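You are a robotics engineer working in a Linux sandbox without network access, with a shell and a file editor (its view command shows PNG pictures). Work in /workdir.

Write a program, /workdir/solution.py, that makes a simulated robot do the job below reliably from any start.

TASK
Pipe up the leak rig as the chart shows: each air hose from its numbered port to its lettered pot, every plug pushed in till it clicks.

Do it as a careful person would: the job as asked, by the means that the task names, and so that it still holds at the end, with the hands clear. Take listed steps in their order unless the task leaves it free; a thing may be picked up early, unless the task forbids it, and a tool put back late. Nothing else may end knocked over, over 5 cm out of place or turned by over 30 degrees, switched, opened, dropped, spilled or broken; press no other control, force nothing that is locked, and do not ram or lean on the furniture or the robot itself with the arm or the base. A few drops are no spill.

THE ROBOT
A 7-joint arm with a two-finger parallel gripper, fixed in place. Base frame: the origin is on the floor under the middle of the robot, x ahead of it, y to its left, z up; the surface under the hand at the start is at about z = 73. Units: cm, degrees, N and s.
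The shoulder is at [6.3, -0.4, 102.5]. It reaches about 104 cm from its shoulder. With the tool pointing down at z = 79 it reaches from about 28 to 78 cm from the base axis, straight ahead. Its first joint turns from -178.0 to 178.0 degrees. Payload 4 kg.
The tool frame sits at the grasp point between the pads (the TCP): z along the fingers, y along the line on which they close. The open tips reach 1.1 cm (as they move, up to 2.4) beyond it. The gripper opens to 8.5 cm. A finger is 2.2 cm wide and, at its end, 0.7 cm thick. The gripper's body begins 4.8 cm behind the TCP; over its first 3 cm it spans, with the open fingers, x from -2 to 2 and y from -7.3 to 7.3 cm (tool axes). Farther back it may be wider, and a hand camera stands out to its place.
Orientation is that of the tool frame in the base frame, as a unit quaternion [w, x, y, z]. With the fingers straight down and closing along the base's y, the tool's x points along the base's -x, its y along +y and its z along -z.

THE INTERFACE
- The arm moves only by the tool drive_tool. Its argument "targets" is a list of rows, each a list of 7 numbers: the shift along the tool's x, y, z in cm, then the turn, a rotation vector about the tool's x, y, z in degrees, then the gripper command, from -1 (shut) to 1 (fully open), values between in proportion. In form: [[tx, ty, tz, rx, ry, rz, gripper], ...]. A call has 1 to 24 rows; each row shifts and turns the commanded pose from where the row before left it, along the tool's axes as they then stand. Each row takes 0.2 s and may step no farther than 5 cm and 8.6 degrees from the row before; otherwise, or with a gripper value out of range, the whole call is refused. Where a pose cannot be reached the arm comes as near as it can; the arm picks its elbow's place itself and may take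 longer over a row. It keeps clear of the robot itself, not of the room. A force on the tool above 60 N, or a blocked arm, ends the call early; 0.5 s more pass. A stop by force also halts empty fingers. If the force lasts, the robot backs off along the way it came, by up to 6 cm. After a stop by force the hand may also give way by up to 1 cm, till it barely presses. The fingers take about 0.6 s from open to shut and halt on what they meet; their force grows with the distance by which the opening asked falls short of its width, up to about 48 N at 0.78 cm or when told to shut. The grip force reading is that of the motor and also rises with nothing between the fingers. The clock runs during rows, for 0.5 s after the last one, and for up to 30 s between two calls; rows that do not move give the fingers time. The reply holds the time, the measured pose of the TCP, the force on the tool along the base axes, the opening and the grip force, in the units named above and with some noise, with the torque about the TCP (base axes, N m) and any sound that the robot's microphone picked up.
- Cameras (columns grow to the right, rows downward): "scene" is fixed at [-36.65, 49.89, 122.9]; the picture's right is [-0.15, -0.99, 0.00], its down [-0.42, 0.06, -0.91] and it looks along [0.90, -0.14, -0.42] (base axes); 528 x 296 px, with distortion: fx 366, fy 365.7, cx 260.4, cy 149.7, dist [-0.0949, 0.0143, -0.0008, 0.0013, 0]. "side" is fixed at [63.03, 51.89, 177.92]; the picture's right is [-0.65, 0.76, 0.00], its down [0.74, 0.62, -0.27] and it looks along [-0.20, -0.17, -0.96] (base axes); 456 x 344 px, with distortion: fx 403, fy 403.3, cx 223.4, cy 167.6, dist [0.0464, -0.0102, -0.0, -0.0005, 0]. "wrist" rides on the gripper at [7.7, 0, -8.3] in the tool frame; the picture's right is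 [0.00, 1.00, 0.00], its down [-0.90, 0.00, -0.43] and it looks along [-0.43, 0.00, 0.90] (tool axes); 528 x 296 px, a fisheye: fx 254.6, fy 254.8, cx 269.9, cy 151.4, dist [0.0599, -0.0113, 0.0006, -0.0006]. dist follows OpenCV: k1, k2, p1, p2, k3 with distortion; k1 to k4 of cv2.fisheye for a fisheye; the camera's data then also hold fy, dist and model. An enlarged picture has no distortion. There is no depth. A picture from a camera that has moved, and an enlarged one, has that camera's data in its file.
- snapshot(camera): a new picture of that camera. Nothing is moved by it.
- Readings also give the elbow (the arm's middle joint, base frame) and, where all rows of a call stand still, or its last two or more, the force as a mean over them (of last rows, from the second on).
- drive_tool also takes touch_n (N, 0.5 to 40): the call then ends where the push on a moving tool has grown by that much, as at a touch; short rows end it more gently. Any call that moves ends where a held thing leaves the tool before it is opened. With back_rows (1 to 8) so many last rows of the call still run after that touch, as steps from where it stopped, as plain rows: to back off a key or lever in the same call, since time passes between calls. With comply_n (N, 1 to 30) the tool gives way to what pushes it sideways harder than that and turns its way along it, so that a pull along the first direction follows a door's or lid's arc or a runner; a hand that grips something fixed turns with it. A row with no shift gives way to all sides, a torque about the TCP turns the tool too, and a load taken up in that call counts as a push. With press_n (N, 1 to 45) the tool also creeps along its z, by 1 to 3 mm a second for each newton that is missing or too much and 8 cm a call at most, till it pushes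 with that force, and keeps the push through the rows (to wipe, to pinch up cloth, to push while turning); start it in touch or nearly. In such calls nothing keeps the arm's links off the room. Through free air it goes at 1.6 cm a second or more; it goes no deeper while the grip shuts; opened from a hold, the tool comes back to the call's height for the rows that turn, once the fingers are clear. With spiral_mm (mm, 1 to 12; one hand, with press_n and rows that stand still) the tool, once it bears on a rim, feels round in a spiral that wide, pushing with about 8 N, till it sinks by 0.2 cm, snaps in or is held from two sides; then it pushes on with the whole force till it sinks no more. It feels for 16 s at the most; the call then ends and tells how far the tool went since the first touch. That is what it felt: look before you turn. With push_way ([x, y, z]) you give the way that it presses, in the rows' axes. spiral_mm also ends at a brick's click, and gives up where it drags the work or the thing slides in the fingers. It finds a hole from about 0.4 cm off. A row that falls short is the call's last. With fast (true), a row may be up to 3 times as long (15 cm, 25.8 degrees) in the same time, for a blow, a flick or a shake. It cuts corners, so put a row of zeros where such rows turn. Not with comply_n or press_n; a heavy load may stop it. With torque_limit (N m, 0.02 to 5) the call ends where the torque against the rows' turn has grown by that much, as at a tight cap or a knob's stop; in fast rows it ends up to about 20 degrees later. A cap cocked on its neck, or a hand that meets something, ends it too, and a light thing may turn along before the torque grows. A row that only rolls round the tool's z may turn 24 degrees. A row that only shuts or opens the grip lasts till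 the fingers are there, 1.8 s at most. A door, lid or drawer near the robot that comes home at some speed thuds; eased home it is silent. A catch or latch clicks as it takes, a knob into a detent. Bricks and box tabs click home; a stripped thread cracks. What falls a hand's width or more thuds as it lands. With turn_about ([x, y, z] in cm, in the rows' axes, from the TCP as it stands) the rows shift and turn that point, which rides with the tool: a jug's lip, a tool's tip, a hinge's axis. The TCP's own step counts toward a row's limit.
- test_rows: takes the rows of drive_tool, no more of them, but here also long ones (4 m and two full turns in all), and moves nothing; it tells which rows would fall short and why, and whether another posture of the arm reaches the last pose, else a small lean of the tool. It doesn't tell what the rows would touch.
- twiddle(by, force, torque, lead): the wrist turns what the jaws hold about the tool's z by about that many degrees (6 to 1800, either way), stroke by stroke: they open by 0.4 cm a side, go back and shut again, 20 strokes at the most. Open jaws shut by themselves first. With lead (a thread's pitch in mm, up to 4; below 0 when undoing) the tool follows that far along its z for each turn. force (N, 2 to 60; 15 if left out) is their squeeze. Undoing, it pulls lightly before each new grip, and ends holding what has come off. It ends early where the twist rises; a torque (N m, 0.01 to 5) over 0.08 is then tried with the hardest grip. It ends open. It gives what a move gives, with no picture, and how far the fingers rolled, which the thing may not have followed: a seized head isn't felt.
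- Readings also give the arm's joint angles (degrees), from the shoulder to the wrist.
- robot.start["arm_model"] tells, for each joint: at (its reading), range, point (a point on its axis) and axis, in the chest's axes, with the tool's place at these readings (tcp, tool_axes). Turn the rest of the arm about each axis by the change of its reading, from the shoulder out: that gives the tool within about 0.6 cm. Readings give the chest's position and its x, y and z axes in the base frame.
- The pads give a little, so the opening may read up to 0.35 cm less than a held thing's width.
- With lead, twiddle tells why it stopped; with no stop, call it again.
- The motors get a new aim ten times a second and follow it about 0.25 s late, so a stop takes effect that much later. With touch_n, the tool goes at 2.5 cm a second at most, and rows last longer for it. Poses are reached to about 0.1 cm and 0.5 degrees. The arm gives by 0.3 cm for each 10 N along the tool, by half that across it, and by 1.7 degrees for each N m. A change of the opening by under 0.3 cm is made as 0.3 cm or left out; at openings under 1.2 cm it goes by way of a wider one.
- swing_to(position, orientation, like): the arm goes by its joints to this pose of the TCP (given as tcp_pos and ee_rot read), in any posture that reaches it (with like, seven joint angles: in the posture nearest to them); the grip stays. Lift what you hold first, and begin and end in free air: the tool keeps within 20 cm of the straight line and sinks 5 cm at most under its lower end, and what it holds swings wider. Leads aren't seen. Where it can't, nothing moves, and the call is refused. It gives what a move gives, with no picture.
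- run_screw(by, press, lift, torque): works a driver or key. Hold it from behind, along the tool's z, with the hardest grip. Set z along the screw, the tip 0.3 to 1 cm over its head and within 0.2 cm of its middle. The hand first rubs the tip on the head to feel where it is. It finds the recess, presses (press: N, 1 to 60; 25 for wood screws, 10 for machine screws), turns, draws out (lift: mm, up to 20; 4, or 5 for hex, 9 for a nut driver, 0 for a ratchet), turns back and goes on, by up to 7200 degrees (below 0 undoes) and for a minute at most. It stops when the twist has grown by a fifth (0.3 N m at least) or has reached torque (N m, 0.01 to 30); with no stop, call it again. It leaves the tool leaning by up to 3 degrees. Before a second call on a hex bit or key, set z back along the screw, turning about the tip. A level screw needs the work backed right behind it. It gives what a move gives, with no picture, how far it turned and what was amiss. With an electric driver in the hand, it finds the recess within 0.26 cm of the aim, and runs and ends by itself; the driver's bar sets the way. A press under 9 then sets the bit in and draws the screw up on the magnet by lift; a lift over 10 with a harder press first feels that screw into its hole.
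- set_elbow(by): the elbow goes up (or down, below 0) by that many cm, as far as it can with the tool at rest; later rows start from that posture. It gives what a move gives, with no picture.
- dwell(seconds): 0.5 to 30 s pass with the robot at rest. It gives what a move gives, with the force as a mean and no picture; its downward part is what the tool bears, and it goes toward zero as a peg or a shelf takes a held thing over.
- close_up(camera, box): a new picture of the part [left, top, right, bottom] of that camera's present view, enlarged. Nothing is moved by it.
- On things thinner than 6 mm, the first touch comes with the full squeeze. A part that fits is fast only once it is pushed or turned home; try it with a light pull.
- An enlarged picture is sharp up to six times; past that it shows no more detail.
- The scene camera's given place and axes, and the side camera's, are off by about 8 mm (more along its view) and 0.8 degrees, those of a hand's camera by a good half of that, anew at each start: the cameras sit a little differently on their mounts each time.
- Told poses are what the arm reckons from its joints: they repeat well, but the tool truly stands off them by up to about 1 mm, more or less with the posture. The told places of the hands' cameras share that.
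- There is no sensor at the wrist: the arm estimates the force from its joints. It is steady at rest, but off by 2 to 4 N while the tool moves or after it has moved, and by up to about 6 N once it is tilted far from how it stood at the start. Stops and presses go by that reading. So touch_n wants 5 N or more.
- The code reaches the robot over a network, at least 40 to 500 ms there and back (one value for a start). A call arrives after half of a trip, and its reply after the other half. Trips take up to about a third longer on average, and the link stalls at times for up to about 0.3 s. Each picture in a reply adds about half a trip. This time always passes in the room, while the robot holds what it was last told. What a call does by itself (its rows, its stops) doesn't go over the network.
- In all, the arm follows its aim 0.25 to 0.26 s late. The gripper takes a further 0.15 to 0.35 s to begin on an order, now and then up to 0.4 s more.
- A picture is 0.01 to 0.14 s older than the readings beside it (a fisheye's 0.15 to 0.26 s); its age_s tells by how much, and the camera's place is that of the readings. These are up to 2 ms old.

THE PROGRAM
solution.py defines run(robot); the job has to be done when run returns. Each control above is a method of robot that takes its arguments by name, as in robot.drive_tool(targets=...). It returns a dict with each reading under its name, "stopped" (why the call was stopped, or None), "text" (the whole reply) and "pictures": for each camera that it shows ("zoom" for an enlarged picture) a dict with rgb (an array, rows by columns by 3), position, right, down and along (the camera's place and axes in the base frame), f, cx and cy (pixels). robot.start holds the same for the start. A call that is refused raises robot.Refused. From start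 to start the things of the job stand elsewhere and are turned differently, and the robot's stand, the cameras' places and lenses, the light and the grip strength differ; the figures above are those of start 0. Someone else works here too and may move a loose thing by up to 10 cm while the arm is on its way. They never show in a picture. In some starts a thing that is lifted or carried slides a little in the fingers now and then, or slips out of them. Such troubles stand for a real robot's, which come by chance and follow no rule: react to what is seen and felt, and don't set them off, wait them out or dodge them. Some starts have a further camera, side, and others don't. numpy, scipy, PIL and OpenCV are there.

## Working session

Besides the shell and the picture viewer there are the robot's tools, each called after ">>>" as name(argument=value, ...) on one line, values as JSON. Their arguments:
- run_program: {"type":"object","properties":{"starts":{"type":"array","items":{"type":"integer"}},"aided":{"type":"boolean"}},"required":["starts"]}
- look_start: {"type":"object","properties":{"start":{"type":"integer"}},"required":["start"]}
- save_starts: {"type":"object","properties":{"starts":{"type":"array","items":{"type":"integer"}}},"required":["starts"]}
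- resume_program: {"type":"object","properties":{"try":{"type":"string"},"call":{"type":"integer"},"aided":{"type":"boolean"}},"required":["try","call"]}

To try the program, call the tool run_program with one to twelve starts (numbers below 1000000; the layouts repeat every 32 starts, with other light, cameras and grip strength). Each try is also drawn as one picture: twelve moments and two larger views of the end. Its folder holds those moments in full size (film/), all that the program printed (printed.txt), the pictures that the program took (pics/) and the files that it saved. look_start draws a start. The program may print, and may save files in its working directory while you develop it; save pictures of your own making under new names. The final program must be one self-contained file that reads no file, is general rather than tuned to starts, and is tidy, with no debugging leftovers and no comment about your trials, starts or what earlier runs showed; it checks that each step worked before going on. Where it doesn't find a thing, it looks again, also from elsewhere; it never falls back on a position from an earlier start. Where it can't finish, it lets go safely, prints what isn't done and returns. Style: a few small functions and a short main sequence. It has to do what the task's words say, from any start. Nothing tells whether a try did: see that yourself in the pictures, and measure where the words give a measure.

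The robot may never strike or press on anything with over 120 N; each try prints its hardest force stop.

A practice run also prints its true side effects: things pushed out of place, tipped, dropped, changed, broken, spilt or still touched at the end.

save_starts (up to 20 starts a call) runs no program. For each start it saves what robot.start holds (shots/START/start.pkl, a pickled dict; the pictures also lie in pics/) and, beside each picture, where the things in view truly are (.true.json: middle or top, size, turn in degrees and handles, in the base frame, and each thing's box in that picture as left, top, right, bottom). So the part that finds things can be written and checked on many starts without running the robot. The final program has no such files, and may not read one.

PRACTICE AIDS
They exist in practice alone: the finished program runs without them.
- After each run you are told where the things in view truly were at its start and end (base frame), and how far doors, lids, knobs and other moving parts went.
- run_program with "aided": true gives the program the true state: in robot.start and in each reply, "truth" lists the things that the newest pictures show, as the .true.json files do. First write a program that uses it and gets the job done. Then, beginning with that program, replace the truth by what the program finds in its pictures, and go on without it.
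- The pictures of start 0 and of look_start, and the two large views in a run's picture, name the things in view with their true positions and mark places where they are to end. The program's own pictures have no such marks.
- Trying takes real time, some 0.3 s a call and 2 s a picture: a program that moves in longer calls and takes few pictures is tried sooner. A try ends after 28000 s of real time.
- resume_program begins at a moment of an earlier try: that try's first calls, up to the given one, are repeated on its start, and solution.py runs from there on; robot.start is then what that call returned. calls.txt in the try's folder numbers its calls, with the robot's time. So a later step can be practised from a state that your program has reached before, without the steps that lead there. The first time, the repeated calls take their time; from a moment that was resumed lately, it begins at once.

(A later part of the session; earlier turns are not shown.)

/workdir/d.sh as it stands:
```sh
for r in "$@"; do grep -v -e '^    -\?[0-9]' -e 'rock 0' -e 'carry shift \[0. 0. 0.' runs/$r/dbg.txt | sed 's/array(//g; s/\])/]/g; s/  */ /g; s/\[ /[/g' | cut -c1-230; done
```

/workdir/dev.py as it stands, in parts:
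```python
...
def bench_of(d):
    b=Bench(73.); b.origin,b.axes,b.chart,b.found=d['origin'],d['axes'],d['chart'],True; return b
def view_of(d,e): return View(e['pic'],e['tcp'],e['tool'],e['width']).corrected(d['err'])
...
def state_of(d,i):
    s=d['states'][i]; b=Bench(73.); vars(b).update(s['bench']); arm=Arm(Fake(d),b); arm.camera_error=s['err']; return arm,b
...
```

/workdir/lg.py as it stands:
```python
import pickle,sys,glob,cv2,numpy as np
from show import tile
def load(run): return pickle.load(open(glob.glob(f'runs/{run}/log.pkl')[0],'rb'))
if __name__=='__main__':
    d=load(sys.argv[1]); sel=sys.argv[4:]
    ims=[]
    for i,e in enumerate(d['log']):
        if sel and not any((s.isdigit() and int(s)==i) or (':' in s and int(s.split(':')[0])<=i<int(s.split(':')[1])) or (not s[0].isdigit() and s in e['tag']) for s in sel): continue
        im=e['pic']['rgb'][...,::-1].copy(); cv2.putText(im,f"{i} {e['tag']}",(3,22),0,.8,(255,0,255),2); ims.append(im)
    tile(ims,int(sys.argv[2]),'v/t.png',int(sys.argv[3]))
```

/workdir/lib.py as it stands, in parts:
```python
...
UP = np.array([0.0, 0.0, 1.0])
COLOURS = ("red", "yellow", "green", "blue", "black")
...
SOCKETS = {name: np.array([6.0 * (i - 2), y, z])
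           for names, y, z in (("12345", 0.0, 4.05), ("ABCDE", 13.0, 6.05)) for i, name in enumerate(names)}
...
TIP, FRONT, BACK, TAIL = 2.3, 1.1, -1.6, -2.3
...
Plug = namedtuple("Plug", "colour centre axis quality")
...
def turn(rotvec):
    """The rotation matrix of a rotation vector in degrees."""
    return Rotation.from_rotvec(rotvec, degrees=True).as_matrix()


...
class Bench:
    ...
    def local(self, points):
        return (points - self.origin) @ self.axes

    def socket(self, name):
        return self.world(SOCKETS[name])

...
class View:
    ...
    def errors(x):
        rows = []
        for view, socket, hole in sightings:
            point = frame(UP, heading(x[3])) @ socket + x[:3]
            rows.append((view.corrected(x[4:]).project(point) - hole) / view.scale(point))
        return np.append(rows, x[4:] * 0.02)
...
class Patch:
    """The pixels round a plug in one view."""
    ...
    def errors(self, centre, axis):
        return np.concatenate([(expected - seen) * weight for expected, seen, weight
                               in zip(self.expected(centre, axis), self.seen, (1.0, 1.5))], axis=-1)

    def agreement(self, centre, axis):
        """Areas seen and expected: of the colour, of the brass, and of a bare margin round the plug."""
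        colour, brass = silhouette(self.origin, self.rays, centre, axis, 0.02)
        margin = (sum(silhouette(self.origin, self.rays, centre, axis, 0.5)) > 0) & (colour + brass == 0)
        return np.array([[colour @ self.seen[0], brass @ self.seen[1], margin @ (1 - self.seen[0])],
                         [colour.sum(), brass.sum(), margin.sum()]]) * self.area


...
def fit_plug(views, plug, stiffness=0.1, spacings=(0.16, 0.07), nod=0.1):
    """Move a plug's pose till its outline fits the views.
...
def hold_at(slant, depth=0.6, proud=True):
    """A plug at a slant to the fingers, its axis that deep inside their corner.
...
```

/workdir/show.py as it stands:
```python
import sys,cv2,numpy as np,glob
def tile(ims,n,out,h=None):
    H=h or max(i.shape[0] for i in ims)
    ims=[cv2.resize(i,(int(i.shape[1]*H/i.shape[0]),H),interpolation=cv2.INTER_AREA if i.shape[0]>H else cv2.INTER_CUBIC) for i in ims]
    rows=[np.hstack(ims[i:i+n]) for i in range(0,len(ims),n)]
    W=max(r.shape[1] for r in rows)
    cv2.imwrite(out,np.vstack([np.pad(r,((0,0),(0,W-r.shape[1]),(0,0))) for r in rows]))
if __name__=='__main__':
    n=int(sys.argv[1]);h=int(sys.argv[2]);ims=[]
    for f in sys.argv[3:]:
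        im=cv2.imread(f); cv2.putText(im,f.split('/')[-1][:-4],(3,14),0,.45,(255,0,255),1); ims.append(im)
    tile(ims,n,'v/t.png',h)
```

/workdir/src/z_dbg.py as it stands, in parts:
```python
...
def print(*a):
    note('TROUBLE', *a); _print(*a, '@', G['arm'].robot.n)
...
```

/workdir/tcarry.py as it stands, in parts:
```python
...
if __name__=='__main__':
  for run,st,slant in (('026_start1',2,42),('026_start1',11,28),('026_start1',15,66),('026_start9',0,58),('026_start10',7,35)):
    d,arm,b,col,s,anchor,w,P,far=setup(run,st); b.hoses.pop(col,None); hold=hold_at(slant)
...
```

View /workdir/v/t.png

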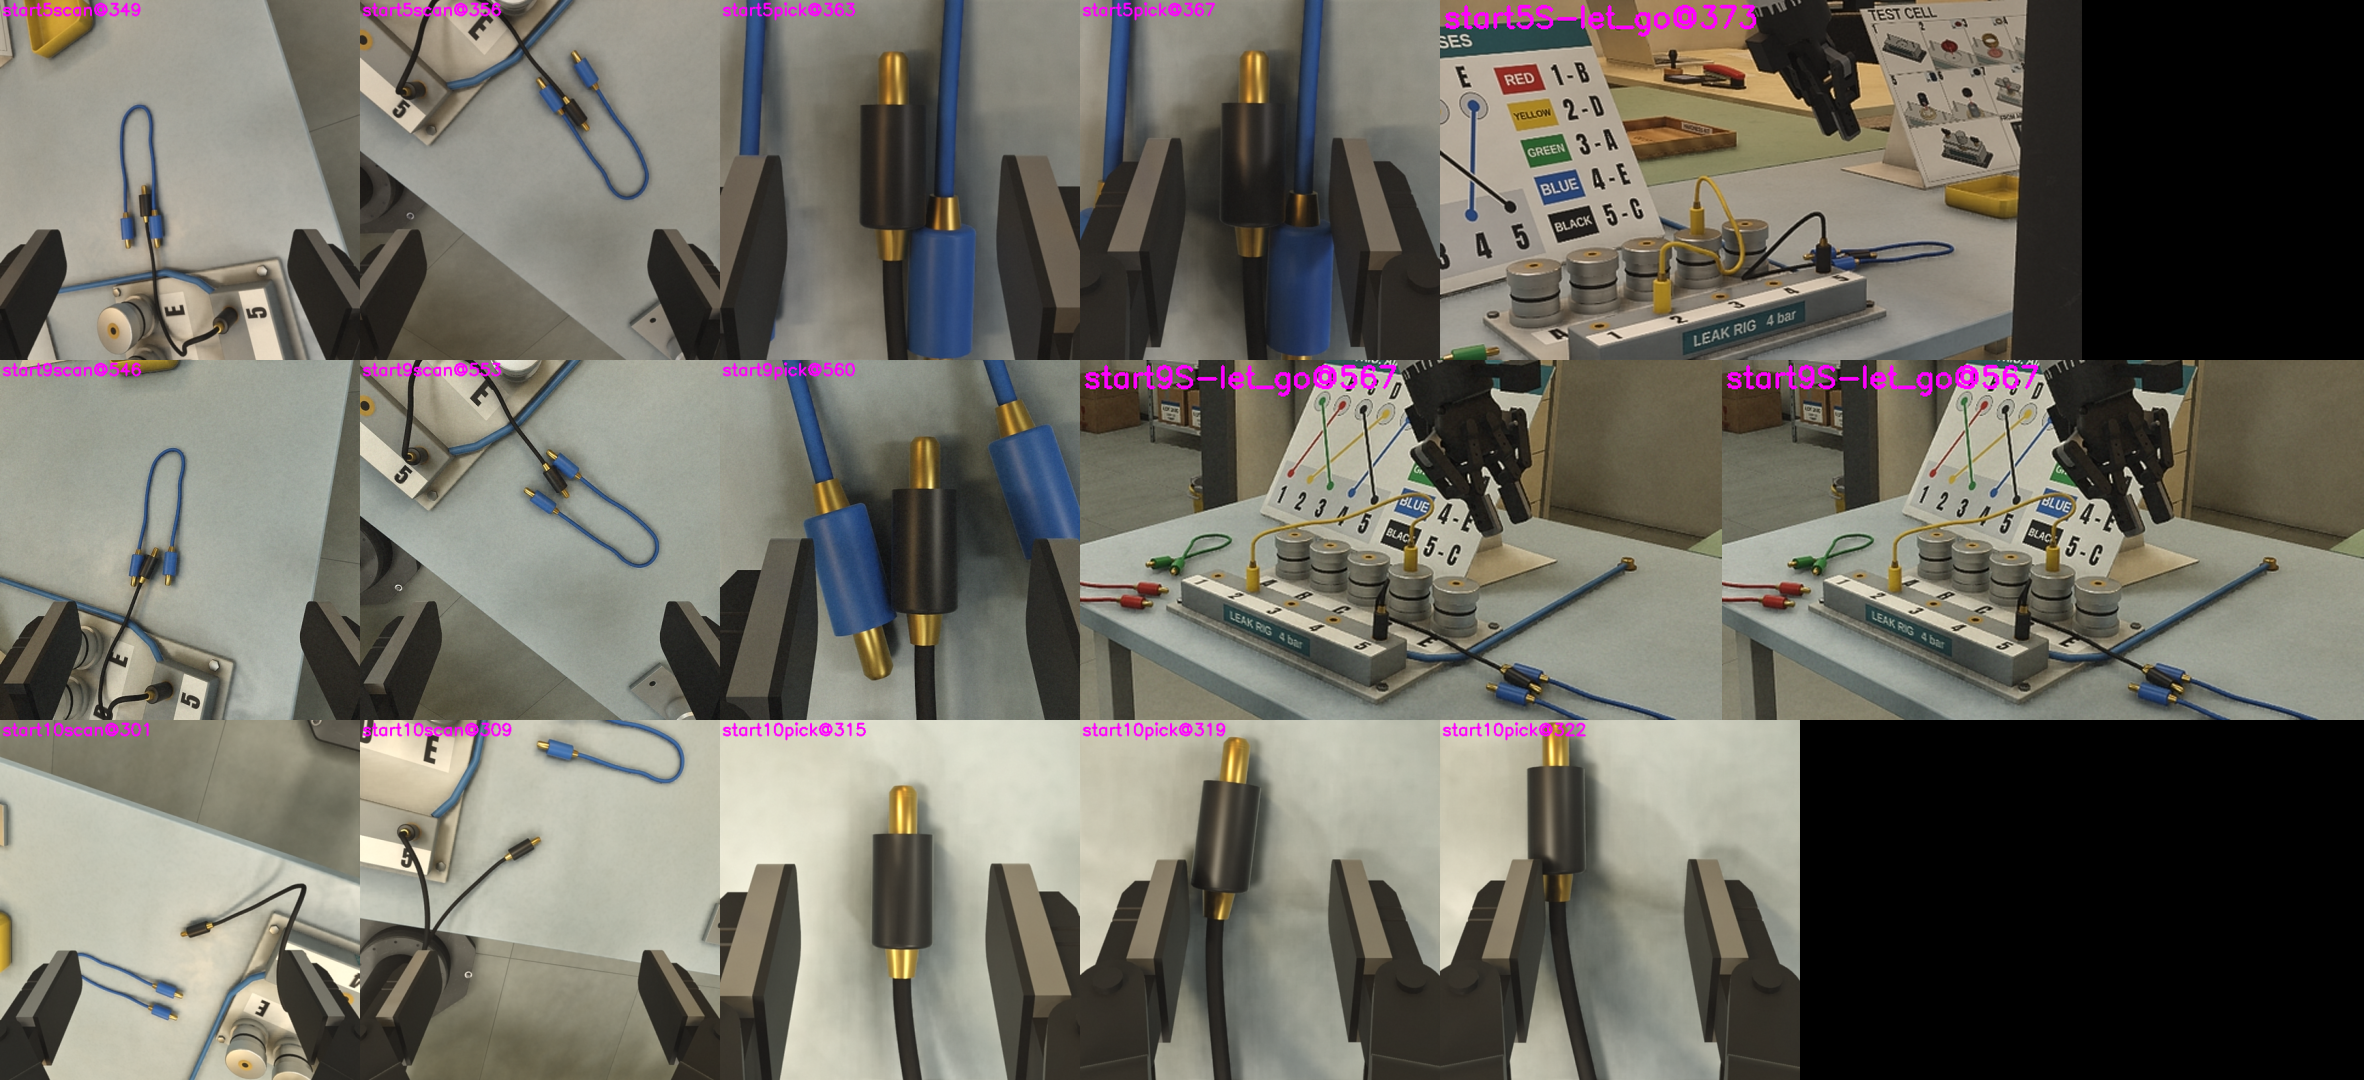

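```bash
cd /workdir && sed -n '/== state 5 /,/== state 6 /p;/== state 15 /,/== state 16 /p' runs/026_start9/dbg.txt | sed 's/array(//g; s/\])/]/g; s/  */ /g; s/\[ /[/g' | cut -c1-150; python3 - <<'E'
from dev import *
ims=[]
for r,st in (('026_start9',5),('026_start9',15)):
    d=load(r); c=d['states'][st]['call']; n=d['states'][st+1]['call']
    E=[e for e in d['log'] if c<=int(e['tag'].split('@')[1])<=n+5]
    for e in E[-5:]:
        im=e['pic']['rgb'][...,::-1].copy(); cv2.putText(im,r[4:]+e['tag'],(3,22),0,.8,(255,0,255),2); ims.append(im)
tile(ims,5,'v/t.png',330)
E
```

```text
== state 5 call 278 t=588 real=522
yellow 2 [([26.55, 7.86, 0.88], [0.7 , -0.67, -0.24], 1.0)] (58, 3.4, -0.11, [0.3, -1. ], 1.0, 4.7, [36., 74., -0., 32., 18., 80., -131.])
 look [0.04 0. -0.15] [-0.01 -0. 0.01] 1.0 true [0.08 0.12 0.12] tilt 77 vs 75
 short [0.01 -0.01 0.05] [-1. -0.5 2.2]
 look [0.03 0.04 -0.02] [0.03 0.01 -0.05] 1.0 true [0.05 0.07 0.14] tilt 77 vs 78
 look [0.06 -0.09 0.11] [0.02 -0.02 -0.04] 1.0 true [0.14 0.04 0.02] tilt 77 vs 78
 lean [-0.97 -0.26 0. ] far end [6. 13. 6.05] [83. 67. 0. 62. 53. 88. 45.] 1.3
 carry shift [0. 0. 0.] jump 18.0
 look [0.2 0.18 0.12] [0. 0.04 -0.01] 0.89 true [-0.01 -0.19 -0.17] tilt 49 vs 2
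 -0.15 [0. 0. 0.] 1.5
 0.08 [-0.8 0.9 -0.9] 1.5
 0.27 [-0.8 0.8 -0.3] 1.5
 0.47 [-2.3 0.7 -0.4] 1.5
 0.7 [0.3 1.6 -0.2] 1.5
 0.79 [-0.4 0.9 1.3] 1.5
 0.79 [-1.2 0.4 3.3] 1.5
 0.79 [-1.2 0.4 3.3] 1.5
 0.79 [-1.9 -0.4 6.4] 1.5
 0.85 [-0.7 -0.7 10.3] 1.5
 0.9 [0.2 0.7 12.4] 1.5
 rock 0
 0.91 [0.2 0.8 12.4] 1.5
 1.19 [3.3 -1.6 13.8] 1.5
 1.2 [1.6 -1.2 17.6] 1.5
 1.2 [-0.8 -1.3 21.4] 1.5
 1.2 [-0.8 -1.3 21.4] 1.5
 1.2 [-0.6 -2.3 26.3] 1.5
 1.2 [-0.7 -1.1 30.8] 1.5
 1.2 [-1.4 -2. 35.2] 1.5
 1.21 [-1. -1.5 39.5] 1.5
 1.21 [-0.3 0. 43.1] 1.5
 0.35 [0. 0. 0.] 0.99
 0.53 [-0.5 -0.2 -1.3] 0.99
 0.72 [-1.1 0.4 -1.2] 0.99
 0.92 [-0.9 0.4 -1.4] 0.99
 1.11 [-0.8 -0. 0.1] 0.99
 1.34 [0.3 -0.5 -1.4] 0.99
 1.52 [0.4 0. -0.9] 0.99
 1.73 [0.1 0.2 -1.1] 0.99
 1.92 [-0.9 -0.8 -1.2] 0.99
TROUBLE yellow hose, socket 2: the plug did not click
== state 6 call 361 t=746 real=683
== state 15 call 861 t=1757 real=1719
green A [([-24.73, -6.83, 0.77], [-0.97, 0.24, -0.02], 0.99)] (35, 3.4, -0.0, [0.8, -0.6], 1.0, 2.2, [50., 59., 0., 107., 82., -50., -18.])
 look [-0.08 -0.01 -0.01] [-0. -0. 0.] 0.98 true [0.02 -0.09 0.02] tilt 89 vs 89
 short [0.01 0. -0.01] [3.3 0.8 0.7]
 look [-0.01 0.01 0.04] [0. 0. -0.] 0.94 true [0.03 -0.1 -0.01] tilt 89 vs 89
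 look [-0.07 0.15 0.01] [0. 0. -0.] 0.88 true [0.01 -0.1 -0.01] tilt 89 vs 89
 lean [-0.09 -1. 0. ] far end [-34. 13. 0.75] [54. 48. -20. 85. 66. 31. 104.] 1.4
 carry shift [0. 0. 0.] jump 22.0
 look [-0.23 0.07 -0.06] [0. 0.01 -0. ] 0.58 true [0.11 -0. 0.07] tilt 1 vs 1
 -0.19 [0. 0. 0.] 1.5
 0.01 [1.1 -0.7 -0.8] 1.5
 0.15 [-0.2 -1.2 0.2] 1.5
 0.22 [0.6 1. 4.6] 1.5
 0.22 [0.6 1. 4.6] 1.5
 0.23 [0.1 0.8 6.2] 1.5
 0.28 [-0.6 -1.5 8.8] 1.5
 0.36 [-0.7 -0.8 8.8] 1.5
 0.37 [-0.8 -1.8 11.6] 1.5
 0.41 [0.1 -1. 12.3] 1.5
 rock 0
 0.57 [-0.9 -0. 10.1] 1.5
 0.57 [-1.5 -0.6 12.1] 1.5
 0.59 [-0. -2.5 17. ] 1.5
 0.66 [1.6 -1.7 18.6] 1.5
 0.66 [1.6 -1.7 18.6] 1.5
 0.67 [-0.3 -2.4 21.4] 1.5
 0.73 [-0.7 -2. 23.8] 1.5
 0.74 [-1.9 -1.8 27.1] 1.5
 0.76 [-0.6 -1.7 29.7] 1.5
 0.77 [-2.6 -1.2 32.4] 1.5
 0.78 [-1.9 -2.3 35.8] 1.5
 1.02 [0.6 -1.1 36.1] 1.5
 1.26 [0. -0.2 35.6] 1.5
 1.53 [0.1 -1.2 36.3] 1.5
 !! drive_tool stopped in row 3: the arm was blocked (hand on something outside); the commanded pose is now the measured one @ 930
 0.43 [0. 0. 0.] 1.05
 0.6 [-1. -0. -0.6] 1.05
 0.65 [-0.1 -0.8 -0.1] 1.05
 0.65 [-0.6 -1.6 3.2] 1.05
 0.66 [1.1 -0.9 4.1] 1.05
 0.66 [-0.4 -2.2 6.6] 1.05
 0.67 [-1.6 -1.2 9.7] 1.09
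 0.68 [-0. -0.2 10.8] 1.09
 0.68 [-0.4 -0.7 12.9] 1.09
 0.69 [-0.6 -2.7 16.2] 1.09
 0.7 [-0.9 -2.3 19.4] 1.12
 0.71 [-1.5 -1.8 22.4] 1.12
 0.71 [1.3 -1.7 24.8] 1.16
 0.72 [-1.8 -4.3 29.4] 1.16
 0.72 [-0.6 -1.4 30.9] 0.95
 0.73 [0.4 -0.6 32.8] 0.95
 0.74 [-1.1 -2.5 36.5] 0.99
 !! drive_tool stopped in row 3: the arm was blocked; the commanded pose is now the measured one @ 952
TROUBLE green hose, socket A: the plug did not click
== state 16 call 957 t=1938 real=1931
```

View /workdir/v/t.png

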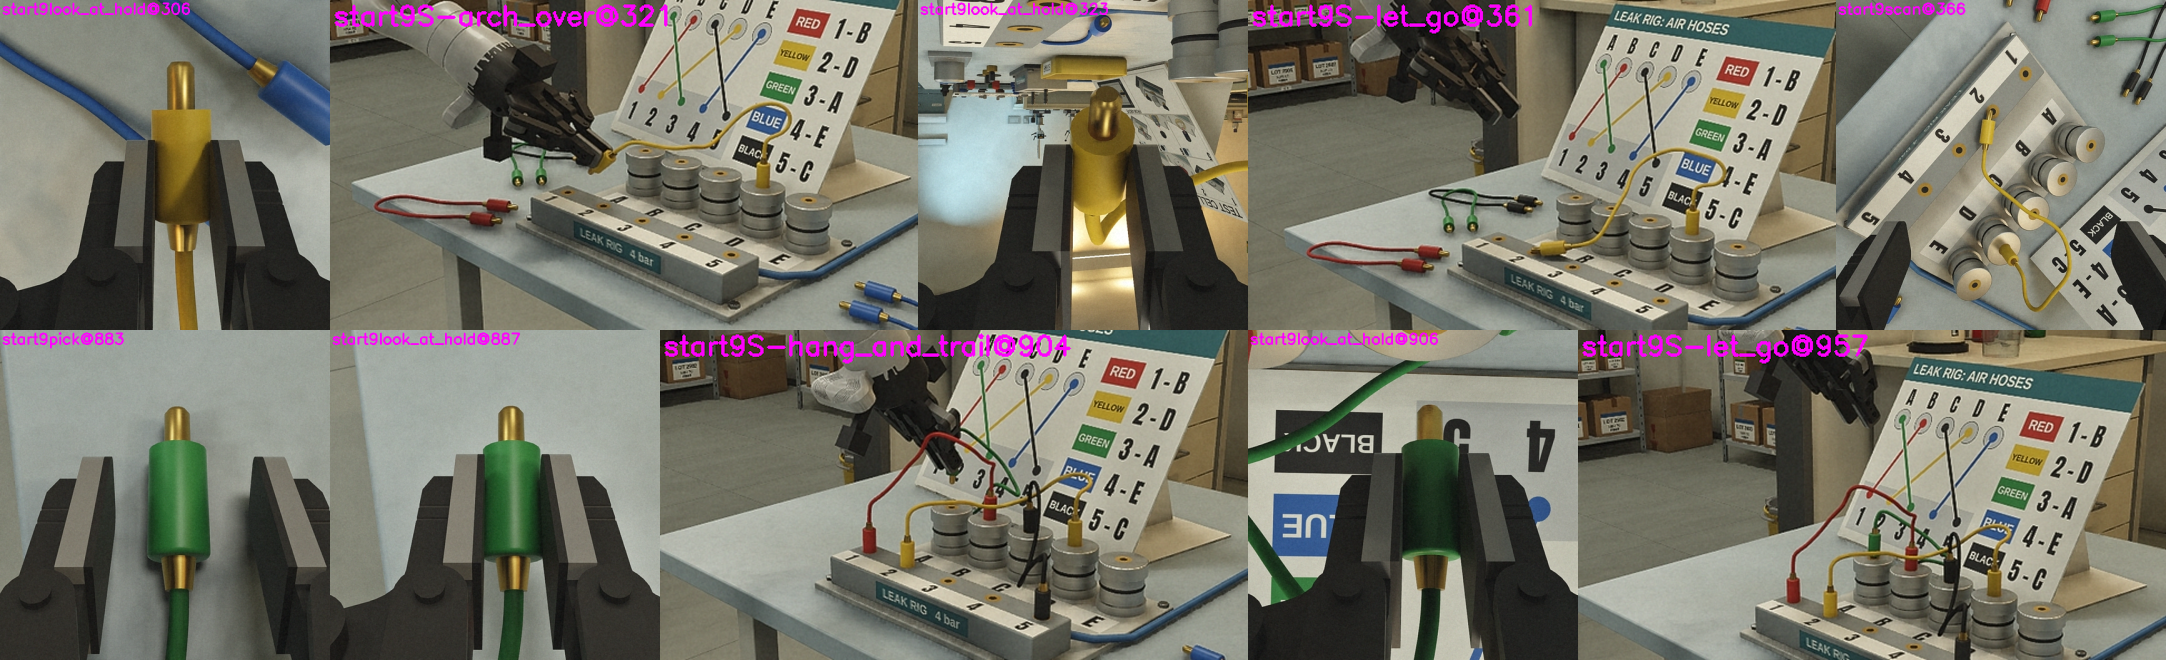

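```bash
cd /workdir && cat pushes.py; python3 pushes.py 026 | cut -c1-170 | head -100; grep -h 'home' runs/026*/dbg.txt | grep -v TROUBLE | awk '{print $NF}' | sort -n | head -8 | tr '\n' ' '
```

```text
import sys,re,glob
for f in sorted(glob.glob(f'runs/{sys.argv[1]}*/dbg.txt')):
    print(f); out=''; last=None
    for l in open(f):
        m=re.match(r'    (-?[\d.]+) \[ *(\S+) +(\S+) +(\S+) *\] (\S*)',l)
        if m:
            if l!=last: out+=(' |' if m[2]==m[3]==m[4]=='0.' else f' {m[1][:4].lstrip("0")}/{float(m[4]):.0f}'+('*' if m[5] and not m[5][0].isdigit() else ''))
            last=l
        elif l.startswith('   rock') and l.split()[1]!='0': out+=' R'+l.split()[1]
        elif re.match(r'(red|blue|green|black|yellow) \w ',l):
            if '/' in out: print(out)
            out=' '.join(l.split()[:2])
    print(out)
runs/026_start1/dbg.txt
yellow D | -0.0/2 -0.0/7 -0.0/10 -0.0/12 -0.0/15 | -0.0/1 -0.0/4 -0.0/8 -0.0/12 -0.0/15 | .07/1 .14/3 .19/6 .27/8 .32/11 .52/9 .53/12 .58/15 .6/16 .66/19 .71/23 1.1/23*
yellow 2 | .08/-1 .2/2 .25/4 .31/8 .39/10 .61/11 .62/14 .63/12 .67/16 .75/22 .82/26 1.21/24*
black 5 | .06/0 .18/3 .27/5 .36/7 .55/8 .57/11 .63/13 .66/15 .72/18 1.11/17*
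black C | .05/-1 .15/2 .17/3 .23/7 .29/10 .34/12 .35/11 .53/10 .57/15 .62/19 .67/23 .68/27 1.14/27*
red 1 | .04/1 .17/1 .27/5 .41/6 .54/7 .56/10 .64/14 .64/14 .72/17 1.07/18*
red B | .05/-1 .16/2 .25/4 .3/7 .34/10 .4/13 .38/12 .6/13 .63/18 .66/21 .73/26 .75/30 .86/32 1.04/34 1.12/36 1.63/36*
green A | .04/0 .16/3 .22/5 .35/7 .56/8 .59/10 .62/12 .63/12 .65/15 .69/19 .91/21 1.22/20*
green 3 | .08/0 .19/4 .29/5 .45/6 .52/8 .6/11 .64/13 .65/14 .75/19 1.07/18*
blue E | .1/1 .14/3 .22/5 .32/8 .48/7 .52/10 .56/12 .57/12 .65/14 .7/19 .74/22 1.12/20*
blue 4 | .02/0 .16/2 .2/5 .27/8 .35/10 .53/11 .57/14 .58/14 .63/19 .72/25 .74/30 .93/33 1.16/34 1.44/34 1.63/36 1.63/42 1.63/46 | .51/0 .59/3 .62/6 .62/10 .64/14 .65/18 .
runs/026_start10/dbg.txt
yellow D | .05/-0 .24/1 .26/5 .33/8 .36/9 .44/11 .45/14 .45/14 .66/14 .66/18 .76/22 .77/26 .79/30 1.09/31 1.28/31*
yellow 2 | .04/-1 .06/2 .05/6 .05/9 .05/12 | .08/-1 .22/1 .26/2 .3/5 .4/8 .45/9 .61/10 .61/13 .62/12 .64/18 .73/22 .74/26 .86/30 .89/35 1.56/29*
black 5 | .05/-0 .21/1 .29/4 .32/6 .39/10 .63/10 .66/12 .67/12 .73/19 .77/23 1.04/26 1.26/25*
black C | .03/-0 .04/2 .04/4 .04/7 .03/10 .05/13 | .03/1 .2/3 .26/5 .33/7 .38/8 .57/8 .62/10 .66/13 .67/14 .68/17 .73/21 .75/24 .85/27 .86/32 1.23/30*
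red 1 | .09/-0 .09/3 .09/8 .09/11 .09/14 | .07/0 .09/4 .08/8 .09/11 .09/14 | .05/-1 .1/2 .09/5 .1/9 .1/11 .09/15 | .07/-1 .09/2 .1/3 .1/6 .09/11 .09/14 | .07/-1 .09/1 .08
red B | .06/1 .26/2 .29/3 .35/4 .4/6 .47/7 .66/9 .7/11 .72/13 .74/14 .78/17 .85/20 1.25/19*
green A | .03/0 .17/3 .21/4 .23/7 .28/9 .31/10 .36/13 .39/13 .62/15 .62/18 .68/21 .7/24 .74/27 .79/30 .85/32 1.38/31*
green 3 | .03/-1 .2/2 .29/6 .38/8 .6/9 .61/10 .67/13 .67/13 .75/18 .81/22 1.23/19*
blue E | .05/1 .22/3 .32/4 .38/6 .58/6 .65/10 .67/12 .75/15 .76/14 .78/18 1.23/16*
blue 4 | .02/-0 .06/4 .06/8 .06/11 .06/15 | .07/0 .07/4 .08/8 .08/11 .08/14 | .05/0 .06/4 .05/7 .05/11 .06/14 | .07/1 .07/4 .07/9 .07/12 | .06/0 .06/5 .06/9 .06/12 | .04/
runs/026_start14/dbg.txt
yellow D | .02/0 .19/1 .26/3 .29/6 .36/7 .55/8 .56/9 .57/11 .64/14 .66/14 .68/17 .66/20 .75/22 .75/26 .76/29 .99/31 1.2/32*
yellow 2 | .04/-2 .25/-1 .29/2 .34/4 .41/7 .45/9 .49/12 .68/11 .68/15 .69/15 .72/18 .76/23 .85/26 .86/30 .89/34 1.4/31*
black 5 | .08/-0 .19/-0 .26/4 .34/6 .39/8 .61/10 .61/10 .66/13 .67/14 .72/17 .76/23 .99/24 1.27/24*
black C | .03/2 .21/2 .25/4 .29/6 .34/6 .36/8 .58/10 .62/12 .62/12 .61/14 .67/16 .68/19 .69/22 .79/25 .79/30 .8/33 .82/35 1.24/32*
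red 1 | .02/-0 .19/1 .3/3 .33/6 .37/8 .43/9 .64/10 .65/13 .66/12 .72/16 .76/19 .8/23 1.15/24*
red B | .0/1 .17/2 .21/4 .31/7 .32/7 .38/10 .39/11 .64/11 .65/13 .65/12 .67/17 .72/21 .74/22 .81/26 .82/29 1.3/28*
green A | .03/1 .2/0 .28/3 .33/5 .43/6 .59/7 .6/10 .62/11 .65/12 .67/14 .74/16 .8/19 .82/22 1.13/23*
green 3 | .04/-1 .21/1 .27/2 .32/5 .41/8 .43/10 .62/10 .64/12 .65/12 .72/16 .78/20 .78/24 1.02/27 1.26/27*
blue E | .06/-0 .23/1 .36/2 .39/4 .45/5 .6/6 .65/7 .69/10 .73/11 .78/13 .79/12 .82/14 1.03/16 1.26/17*
blue 4 | .07/0 .22/1 .32/4 .4/5 .58/7 .63/9 .68/12 .74/14 .74/13 .79/18 1.04/20 1.25/20*
runs/026_start2/dbg.txt
yellow D | .03/-0 .1/2 .15/3 .2/5 .24/7 .43/7 .47/9 .48/12 .5/12 .55/15 .61/18 .62/23 .63/25 1.07/24*
black 5 | .03/-0 .15/2 .24/6 .31/7 .51/8 .52/9 .58/13 .58/14 .64/17 .84/21 1.13/20*
black C | .05/1 .16/3 .22/5 .35/6 .47/7 .52/9 .57/12 .6/12 .66/15 .74/18 1.09/17*
red 1 | .07/1 .29/1 .5/1 .7/-0 .9/-0 1.06/-1 1.27/-0 1.46/-1 1.67/-2 1.87/-2 1.86/-2 | .5/-0 .75/-1 .97/-1 1.13/-0 1.35/-1 1.55/-1 1.75/-1 1.93/-1
blue E | .05/0 .13/2 .24/5 .29/7 .4/8 .4/10 .57/10 .58/13 .65/15 .65/18 .72/20 .73/24 .97/26 1.22/25*
blue 4 | .08/-0 .19/2 .23/5 .32/7 .38/9 .58/9 .6/13 .62/12 .65/16 .74/21 1.07/21*
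yellow 2
runs/026_start21/dbg.txt
yellow D | -0.0/0 .16/2 .21/4 .26/6 .29/8 .36/10 .37/11 .56/11 .6/13 .6/12 .61/15 .64/18 .74/21 .74/24 .76/28 1.2/27*
yellow 2 | .04/1 .17/2 .23/5 .28/7 .3/8 .56/9 .57/12 .62/14 .62/14 .66/18 .75/22 .79/26 1.22/25*
black 5 | .01/-1 .01/3 .01/6 .01/9 .01/12 .01/14 | .0/2 .01/5 .0/9 .01/10 .0/13 | .09/0 .18/3 .24/4 .26/7 .31/9 .34/11 .54/11 .55/14 .56/14 .57/17 .59/22 .62/25 .64/30 .7
black C | .1/1 .17/2 .27/4 .32/6 .33/8 .41/10 .58/10 .59/12 .64/12 .69/15 .74/18 .78/21 .79/24 1.23/23*
red 1 | .09/-0 .17/2 .2/4 .28/6 .52/7 .53/9 .59/12 .64/14 .62/13 .64/18 .89/20 1.16/19*
red B | .06/-0 .2/0 .23/1 .34/5 .39/7 .56/6 .61/9 .63/10 .66/12 .7/15 .72/14 .73/17 .79/19 1.12/20*
green A | .08/0 .18/1 .22/4 .29/6 .33/8 .34/9 .43/11 .46/12 .59/13 .64/15 .65/18 .69/20 .76/24 .79/26 .79/30 1.24/28*
green 3 | .02/-0 .22/1 .25/3 .31/4 .4/6 .59/7 .61/10 .67/13 .67/11 .7/16 .76/19 1.08/20*
blue E | .06/-1 .16/-0 .23/3 .27/4 .28/6 .29/6 .52/8 .56/9 .56/12 .56/11 .58/13 .68/16 .68/19 .7/21 .73/25 .96/26 1.21/25*
blue 4 | .01/1 .12/3 .33/3 .37/6 .53/7 .58/9 .62/10 .71/13 .72/13 .77/16 1.02/17 1.22/18*
runs/026_start3/dbg.txt
yellow D | .03/0 .04/3 .04/5 .04/8 .04/10 .04/13 | .07/1 .06/4 .05/6 .06/9 .05/11 .06/13 | .07/-0 .18/1 .25/4 .28/5 .34/7 .43/8 .43/10 .44/12 .58/10 .58/14 .59/18 .63/20 
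yellow 2 | .05/1 .17/3 .24/6 .3/8 .34/9 .56/10 .58/13 .59/13 .67/17 .72/22 .76/25 1.17/24*
black 5 | .07/1 .23/2 .28/4 .4/6 .47/6 .59/8 .63/10 .7/14 .73/15 .81/18 1.19/18*
black C | .06/-0 .06/3 .3/3 .33/4 .58/5 .6/7 .66/9 .7/12 .74/13 .76/13 .82/17 1.2/16*
red 1 | .08/1 .19/3 .28/5 .33/8 .52/8 .53/10 .63/13 .66/13 .71/18 .87/20 1.19/19*
red B | .03/-0 .17/2 .2/4 .24/6 .28/8 .32/10 .37/13 .38/14 .41/16 .65/18 .65/22 .69/25 .7/29 .8/30 .81/34 .81/38 .83/42 1.3/39*
green A | .03/-1 .17/-1 .29/2 .36/4 .41/6 .59/6 .6/8 .63/11 .67/13 .71/13 .73/16 .77/20 1.23/19*
green 3 | .04/0 .17/2 .24/5 .27/8 .32/10 .54/11 .55/15 .57/14 .64/19 .67/24 .68/29 .96/30 1.21/29*
blue E | .05/-0 .23/-0 .34/3 .37/4 .47/6 .61/6 .66/8 .68/10 .74/12 .75/14 .76/14 .85/16 1.12/16 1.28/17*
blue 4 | .02/0 .21/1 .28/3 .38/6 .42/8 .61/9 .65/12 .66/13 .72/16 .77/20 1.04/23 1.26/24*
runs/026_start5/dbg.txt
yellow D | .02/0 .11/3 .11/6 .12/8 .11/11 .12/13 | .08/0 .22/1 .29/4 .42/5 .45/7 .64/7 .67/10 .69/12 .72/12 .77/15 .82/18 1.23/16*
yellow 2 | .05/-0 .22/-0 .23/4 .23/6 .23/10 .23/13 | .06/-0 .25/-0 .26/3 .27/7 .26/10 .27/13 | .01/-0 .2/0 .41/2 .46/4 .51/7 .56/10 .73/10 .73/14 .74/13 .76/18 .79/23 .89
black 5 | .06/0 .2/2 .29/3 .32/5 .42/8 .58/9 .64/12 .64/11 .68/14 .74/18 .97/20 1.04/24 1.24/25*
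red 1 | .01/0 .01/4 .01/7 .02/10 .02/13 | .01/2 .0/5 .01/8 .0/12 .01/15 | .01/0 .02/4 .01/7 .01/11 .01/14 | .01/1 .01/4 .01/7 .02/10 .01/13 | .02/2 .02/6 .02/8 .01/11 .02
red B | .06/-0 .22/1 .27/3 .33/5 .38/7 .43/9 .65/10 .66/12 .65/12 .69/16 .74/20 .76/23 .87/26 .88/29 1.3/28*
green A | .06/1 .16/3 .21/5 .24/7 .27/8 .33/9 .54/9 .55/12 .57/11 .59/14 .65/17 .65/20 .74/22 .75/26 .76/29 .77/32 .92/34 1.19/34 1.57/34 1.75/36 1.75/39 1.75/43 | .45/0 
green 3 | .07/0 .23/0 .37/2 .4/4 .49/7 .58/10 .75/11 .76/14 .77/14 .86/19 .89/23 .93/27 .94/31 1.26/33 1.45/32*
blue E | .04/-0 .16/1 .23/3 .31/5 .36/7 .59/8 .6/9 .64/12 .65/14 .67/13 .75/17 .79/19 .82/23 1.25/22*
blue 4 | .04/-0 .16/0 .31/3 .37/6 .58/6 .64/9 .66/13 .67/13 .72/17 .81/20 1.22/19*
black C | .05/-0 .21/0 .25/3 .29/4 .31/6 .37/9 .45/10 .45/12 .69/11 .7/14 .7/14 .71/18 .76/21 .76/24 .88/27 .89/31 .89/34 1.06/37 1.47/34*
runs/026_start9/dbg.txt
yellow D | .05/-0 .19/-0 .24/3 .25/5 .28/8 .29/8 .32/12 .36/13 .41/13 .43/16 .55/18 .56/21 R5 .72/19 .71/22 .81/25 .82/30 .83/33 1.35/30*
yellow 2 | .08/-1 .27/-0 .47/-0 .7/-0 .79/1 .79/3 .79/6 .85/10 .9/12 .91/12 1.19/14 1.2/18 1.2/21 1.2/26 1.2/31 1.2/35 1.21/40 1.21/43 | .53/-1 .72/-1 .92/-1 1.11/0 1.34/
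yellow 2 | .09/0 .17/2 .22/3 .27/7 .37/10 .37/12 .58/11 .58/14 .59/14 .66/17 .67/22 .82/24 .81/28 1.2/27*
black 5 | .01/-1 .15/1 .26/4 .33/6 .54/7 .56/10 .61/11 .64/13 .64/13 .69/17 .78/19 1.13/18*
black C | .02/0 .03/3 .03/5 .03/8 .02/10 .02/12 | .02/-0 .16/1 .19/4 .23/5 .32/7 .5/7 .52/7 .57/10 .59/15 .61/13 .65/15 .7/19 .71/22 .97/23 1.18/22*
red 1 | .04/0 .18/3 .2/5 .24/7 .31/9 .37/11 .55/10 .56/13 .58/15 .59/16 .65/19 .75/25 .76/28 1.15/28*
red B | -0.0/0 .19/1 .21/2 .28/4 .31/5 .36/8 .54/9 .56/11 .63/12 .63/13 .68/15 .7/18 .7/21 .79/24 1.07/26*
green A | .01/-1 .15/0 .22/5 .23/6 .28/9 .36/9 .37/12 .41/12 .57/10 .57/12 .59/17 .66/19 .67/21 .73/24 .74/27 .76/30 .77/32 .78/36 1.02/36 1.26/36 1.53/36 | .6/-1 .65/-0 
green A | .1/0 .23/1 .26/2 .31/5 .34/5 .37/7 .44/10 .44/12 .62/11 .63/14 .64/14 .66/16 .66/18 .71/21 .71/25 .72/28 .84/30 .85/33 .85/36 1.28/35*
green 3 | .02/0 .1/1 .3/2 .34/4 .4/7 .59/7 .64/9 .68/12 .69/13 .73/15 .77/19 .84/22 1.25/20*
blue E | .07/0 .08/2 .21/3 .23/6 .28/6 .31/8 .57/9 .58/12 .59/15 .64/13 .65/16 .67/20 .7/23 .9/24 1.2/25*
blue 4 | .03/0 .19/2 .21/3 .25/5 .37/8 .53/9 .54/11 .64/13 .64/12 .66/16 .77/20 .79/24 .79/28 1.11/30*
0.02 0.03 0.05 0.06 0.06 0.06 0.07 0.08 
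```

```bash
cd /workdir && grep -h ' look' runs/026*/dbg.txt | sed 's/  */ /g; s/\[ /[/g' | awk '{n=NF; if ($(n-1)=="vs") {d=$(n)-$(n-2); if (d>7||d<-7) print}}' | cut -c1-130 | head -40; grep -h ' look' runs/026*/dbg.txt | wc -l
```

```text
 look [0.01 0. 0. ] [0.04 -0. -0.06] 1.0 true [-0.07 -0.03 0.09] tilt 90 vs 82
 look [-0.03 -0.03 -0.03] [-0. 0. 0.] 0.99 true [-0.05 0.01 -0. ] tilt 96 vs 84
 look [-0.01 0.04 0.01] [0. 0. -0.] 0.91 true [-0. 0.04 0.03] tilt 96 vs 84
 look [0.01 -0.08 -0.01] [0. 0. -0.] 0.94 true [0.03 0.04 -0.04] tilt 96 vs 84
 look [-0.1 -0.11 -0.22] [0.12 -0. -0.12] 1.0 true [-0.04 0.07 0.16] tilt 2 vs 10
 look [0.2 0.18 0.12] [0. 0.04 -0.01] 0.89 true [-0.01 -0.19 -0.17] tilt 49 vs 2
 look [0.1 0. -0.09] [0.04 -0. -0.05] 1.0 true [-0.28 -0.08 0.31] tilt 80 vs 89
 look [0. 0.03 0.05] [0. 0. 0.] 1.0 true [0.09 0.02 -0.06] tilt 98 vs 82
 look [-0.05 0.01 0.07] [0. 0. 0.] 0.94 true [0.14 0.01 -0.13] tilt 98 vs 82
 look [-0.07 -0.02 0.08] [0. -0.02 0. ] 0.81 true [0.23 0.01 -0.05] tilt 99 vs 82
480
```

```bash
cd /workdir && python3 pushes.py 026 | awk '{n=gsub(/\|/,"|"); if (n>2||/runs/) print $1,$2,n}' | tr '\n' ';'; echo; for r in 1 3 5 9 10 14 21; do grep -h '  home' runs/026_start$r/dbg.txt | awk '{print $NF}' | sort -n | head -3 | tr '\n' ' '; echo -n '| '; done; echo; sh d.sh 026_start10 | sed -n '/^red 1/,/^red B/p;/^blue 4/,$p' | grep -v -e refused -e home | cut -c1-150;  sh d.sh 026_start5 | sed -n '/^red 1/,/^red B/p' | grep -v -e refused -e home | cut -c1-150; sh d.sh 026_start14 | sed -n '/state 0/,/state 1/p' | cut -c1-190
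```

```text
runs/026_start1/dbg.txt  0;yellow D 3;runs/026_start10/dbg.txt  0;red 1 11;blue 4 9;runs/026_start14/dbg.txt  0;runs/026_start2/dbg.txt  0;runs/026_start21/dbg.txt  0;black 5 3;runs/026_start3/dbg.txt  0;yellow D 3;runs/026_start5/dbg.txt  0;yellow 2 3;red 1 9;runs/026_start9/dbg.txt  0;
0.09 0.21 0.22 | 0.08 0.12 0.21 | 0.06 0.12 0.17 | 0.16 0.24 0.32 | 0.14 0.18 0.19 | 0.11 0.18 0.21 | 0.02 0.31 0.32 | 
red 1 [([-20.67, -6.67, 0.74], [0.99, 0.11, -0. ], 0.99), ([-20.89, -3.48, 0.73], [1. , 0.03, 0. ], 0.99)] (42, 2.6, -0.0, [0.7, -0.7], 1.0, 3.0, [106
 look [0.04 -0.05 0.11] [-0. 0. 0.] 1.0 true [0.06 -0.01 0.12] tilt 90 vs 90
 short [0.01 0.01 0.06] [1.1 1.4 -0.2]
 look [-0.01 0.01 0.05] [0.01 -0. -0.01] 1.0 true [0.08 -0.02 0.07] tilt 90 vs 90
 look [-0.03 -0.04 0.09] [0.01 0. -0.01] 0.97 true [0.16 -0.01 0.03] tilt 90 vs 90
 lean [-0.25 -0.97 0. ] far end [-32.39 8.27 0.75] [94. 38. 0. 120. 90. 37. 34.] 1.6
 look [-0.05 0.13 0.03] [0. 0.02 -0. ] 0.88 true [0.02 -0.09 -0.05] tilt 1 vs 1
 heard snap @ 562
== state 6 call 567 t=1107 real=1187
red B [([-17.25, 4.21, 1.17], [-0.92, 0.27, -0.3 ], 1.0)] (58, 3.4, -0.0, [0.3, -1. ], 1.0, 4.2, [67., 49., -0., 90., -21., 34., 68.])
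blue 4 [([17.68, 12.16, 1.19], [0.63, -0.69, -0.36], 0.99)] (66, 3.4, 0.12, [-0., -1.], 1.0, 10.0, [37., 60., 0., 61., -2., 66., -126.])
 look [0.08 0. 0.02] [-0. 0.01 0. ] 1.0 true [0.12 -0.11 0.1 ] tilt 70 vs 69
 short [-0.02 0.03 0.06] [0.8 0.2 -2.3]
 look [0. -0.01 -0.02] [0.01 0. -0.02] 1.0 true [0.11 -0.1 0.12] tilt 70 vs 70
 look [-0.01 0.04 0.04] [0.01 0.02 -0.01] 1.0 true [0.11 -0.1 0.02] tilt 69 vs 70
 lean [-0.42 -0.91 0. ] far end [12. 13. 6.05] [74. 59. -17. 140. 117. 88. -10.] 4.3
 look [0.01 -0. 0.05] [-0. 0.03 0. ] 0.96 true [0.06 -0.07 0.05] tilt 1 vs 1
 heard snap @ 1188
red 1 [([-25.65, -5.22, 0.74], [0.92, -0.39, 0. ], 1.0), ([-23.95, -1.18, 0.74], [0.92, -0.39, -0. ], 1.0)] (66, 3.4, 0.0, [0.4, -0.9], 1.0, 5.3, [82.
 look [-0.02 -0.05 -0.01] [-0.01 0. 0.01] 1.0 true [0.1 -0.05 0.18] tilt 90 vs 89
 short [-0. 0.01 0.04] [0.8 1.6 -1.2]
 look [-0. 0. 0.02] [-0. -0. 0.] 1.0 true [0.11 -0.05 0.16] tilt 90 vs 89
 look [-0.03 0.03 0.07] [-0. -0. 0.] 0.98 true [0.13 -0.06 0.15] tilt 90 vs 89
 lean [-0.42 -0.91 0. ] far end [-34. -0.1 0.75] [96. 54. 0. 117. 100. 64. 10.] 2.7
 look [-0.05 0.12 0.06] [-0. 0.01 0. ] 0.63 true [0.14 -0.09 -0.02] tilt 1 vs 1
 heard snap @ 697
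== state 13 call 702 t=1202 real=1214
red B [([-21.98, 1.98, 1.13], [-0.92, -0.01, -0.39], 1.0)] (50, 3.4, 0.22, [0.3, -1. ], 1.0, 5.3, [65., 49., -0., 94., -32., 25., 106.])
== state 0 call 66 t=134 real=107
yellow D [([22.71, -0.85, 0.67], [-0.94, -0.33, 0.01], 0.92), ([22.03, 0.8 , 0.66], [-0.87, -0.5 , 0.01], 0.92)] (66, 3.4, 0.01, [0., -1.], 0.9, 11.5, [21., 75., 0., 33., -14., 92., 146.])
 look [0.07 -0.03 -0.13] [0.02 0. -0.04] 1.0 true [-0.13 0.07 0.17] tilt 90 vs 87
 !! drive_tool stopped in row 2: the force on the tool changed by as much as was asked; the commanded pose now lies on the row's line, as far along as the tool got @ 87
 short [0.06 0.04 -1.18] [0.7 -1.3 0.3]
TROUBLE yellow hose, socket D: the fingers met something before they were round the plug
== state 1 call 92 t=194 real=152
```

```bash
cd /workdir && cat > t5.py <<'E'
from dev import *
import lib
d=load('026_start9'); e=[e for e in d['log'] if e['tag']=='look_at_hold@323'][0]; v=view_of(d,e); h=hold_at(58)
p=Plug('yellow',e['tcp']+e['tool']@h.centre,e['tool']@h.axis,0)
for a in (0,25,-25,50,-50):
    for nod in (.7,1,3):
        s=fit_plug([v],p._replace(axis=turn(a*e['tool'][:,1])@p.axis),1.,(0.3,.12,.06),nod)
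        P=Patch(v,'yellow',.1,p.centre); print(a,nod,round(s.quality,3),np.degrees(np.arccos(abs(s.axis[2]))).round(),(P.errors(s.centre,s.axis)**2).sum().round(), (np.divide(*Patch(v,'yellow',.06,s.centre,s.axis).agreement(s.centre,s.axis))))
# supply pipe
for r in (1,3,5,9,10,14,21):
    d=load(f'026_start{r}'); arm,b=state_of(d,1); P=b.local(b.hoses['blue']); P=P[(P[:,0]>13)&(P[:,0]<19.5)]
    print(r,[(v0,P[abs(P[:,1]-v0)<1][:,[0,2]].mean(0).round(1).tolist()) for v0 in (9,12,16,20,24) if (abs(P[:,1]-v0)<1).sum()>3])
E
python3 t5.py
cat > t6.py <<'E'
from dev import *
pos,neg=[],[]
for r in (1,3,5,9,10,14,21):
    d=load(f'026_start{r}'); b=bench_of(d); L=[e for e in d['log'] if e['tag'].startswith('inspect')]
    for i in range(0,len(L)-2,3):
        V=[view_of(d,e) for e in L[i:i+3]]; S=L[i]['seated']
        if L[i]['pic']['f']>2000: continue
        for s in SOCKETS:
            for col in ([S[s]] if s in S else COLOURS):
                c=b.socket(s)+FRONT*UP; A=np.array([Patch(v,col,.1,c,-UP).agreement(c,-UP) for v in V])
                (pos if s in S else neg).append((r,s,col,*(A.sum(0)[0]/(A.sum(0)[1]+.05)).round(2),(A[:,0,0]/(A[:,1,0]+.3)).max().round(2)))
print(len(pos),len(neg))
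for k in (3,4,5,6): print(k,sorted(pos,key=lambda x:x[k])[:4])
print(sorted(neg,key=lambda x:-x[3])[:8]); print(sorted(neg,key=lambda x:-x[6])[:8])
E
python3 t6.py | sed 's/np.float..//g'
```

```text
0 0.7 0.885 2.0 778.0 [0.91 0.8  0.81]
0 1 0.885 2.0 778.0 [0.92 0.8  0.81]
0 3 0.88 3.0 777.0 [0.91 0.79 0.81]
25 0.7 0.859 17.0 780.0 [0.9  0.83 0.81]
25 1 0.863 18.0 783.0 [0.9  0.83 0.8 ]
25 3 0.846 21.0 790.0 [0.9  0.84 0.81]
-25 0.7 0.859 11.0 784.0 [0.91 0.78 0.8 ]
-25 1 0.836 16.0 794.0 [0.9  0.77 0.79]
-25 3 0.816 26.0 826.0 [0.9  0.77 0.78]
50 0.7 0.844 25.0 808.0 [0.91 0.84 0.8 ]
50 1 0.807 29.0 830.0 [0.9  0.83 0.78]
50 3 0.878 47.0 922.0 [0.97 0.98 0.77]
-50 0.7 0.977 50.0 845.0 [0.95 0.96 0.85]
-50 1 0.969 50.0 844.0 [0.95 0.96 0.85]
-50 3 0.978 52.0 846.0 [0.95 0.97 0.86]
1 [(9, [16.5, 0.8]), (12, [16.4, 0.8]), (16, [16.4, 0.8])]
3 [(9, [16.5, 0.9]), (12, [16.5, 0.9]), (16, [16.5, 0.9]), (20, [16.5, 0.7]), (24, [16.5, 0.7])]
5 [(9, [16.4, 0.9]), (12, [16.4, 0.8]), (16, [16.5, 0.9]), (20, [16.5, 0.7])]
9 [(9, [16.5, 0.9]), (12, [16.5, 0.9]), (16, [16.5, 0.9]), (24, [16.6, 0.9])]
10 [(9, [16.3, 0.7]), (12, [16.4, 0.9]), (16, [16.5, 0.9]), (24, [16.7, 0.9])]
14 [(9, [16.5, 0.9]), (12, [16.5, 0.9]), (16, [16.5, 0.9]), (20, [16.5, 0.7]), (24, [16.6, 0.7])]
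21 [(9, [16.5, 0.9]), (12, [16.5, 0.9]), (16, [16.5, 0.9]), (20, [16.6, 0.9]), (24, [16.6, 0.8])]
226 720
3 [(21, '1', 'red', (0.0), (0.0), (0.0), (0.0)), (21, 'A', 'green', (0.0), (0.0), (0.0), (0.0)), (21, 'B', 'red', (0.0), (0.0), (0.0), (0.0)), (21, 'C', 'black', (0.0), (0.0), (0.0), (0.0))]
4 [(21, '1', 'red', (0.0), (0.0), (0.0), (0.0)), (21, 'A', 'green', (0.0), (0.0), (0.0), (0.0)), (21, 'B', 'red', (0.0), (0.0), (0.0), (0.0)), (21, 'C', 'black', (0.0), (0.0), (0.0), (0.0))]
5 [(21, '1', 'red', (0.0), (0.0), (0.0), (0.0)), (21, 'A', 'green', (0.0), (0.0), (0.0), (0.0)), (21, 'B', 'red', (0.0), (0.0), (0.0), (0.0)), (21, 'C', 'black', (0.0), (0.0), (0.0), (0.0))]
6 [(21, '1', 'red', (0.0), (0.0), (0.0), (0.0)), (21, 'A', 'green', (0.0), (0.0), (0.0), (0.0)), (21, 'B', 'red', (0.0), (0.0), (0.0), (0.0)), (21, 'C', 'black', (0.0), (0.0), (0.0), (0.0))]
[(3, '3', 'yellow', (0.64), (0.39), (0.74), (0.63)), (3, '3', 'yellow', (0.63), (0.44), (0.73), (0.63)), (5, '3', 'yellow', (0.63), (0.48), (0.74), (0.59)), (5, '3', 'yellow', (0.63), (0.48), (0.74), (0.59)), (3, '3', 'yellow', (0.6), (0.31), (0.73), (0.6)), (5, '3', 'yellow', (0.6), (0.42), (0.73), (0.55)), (1, '3', 'yellow', (0.58), (0.24), (0.74), (0.6)), (1, '3', 'yellow', (0.57), (0.26), (0.77), (0.62))]
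[(10, 'E', 'yellow', (0.55), (0.25), (0.86), (0.74)), (5, 'E', 'yellow', (0.52), (0.22), (0.91), (0.7)), (14, 'E', 'yellow', (0.5), (0.21), (0.87), (0.7)), (5, 'E', 'yellow', (0.51), (0.21), (0.91), (0.69)), (5, 'E', 'yellow', (0.51), (0.23), (0.91), (0.69)), (9, 'C', 'yellow', (0.57), (0.29), (0.8), (0.69)), (9, 'E', 'yellow', (0.52), (0.22), (0.9), (0.69)), (9, 'E', 'yellow', (0.53), (0.21), (0.9), (0.69))]
```

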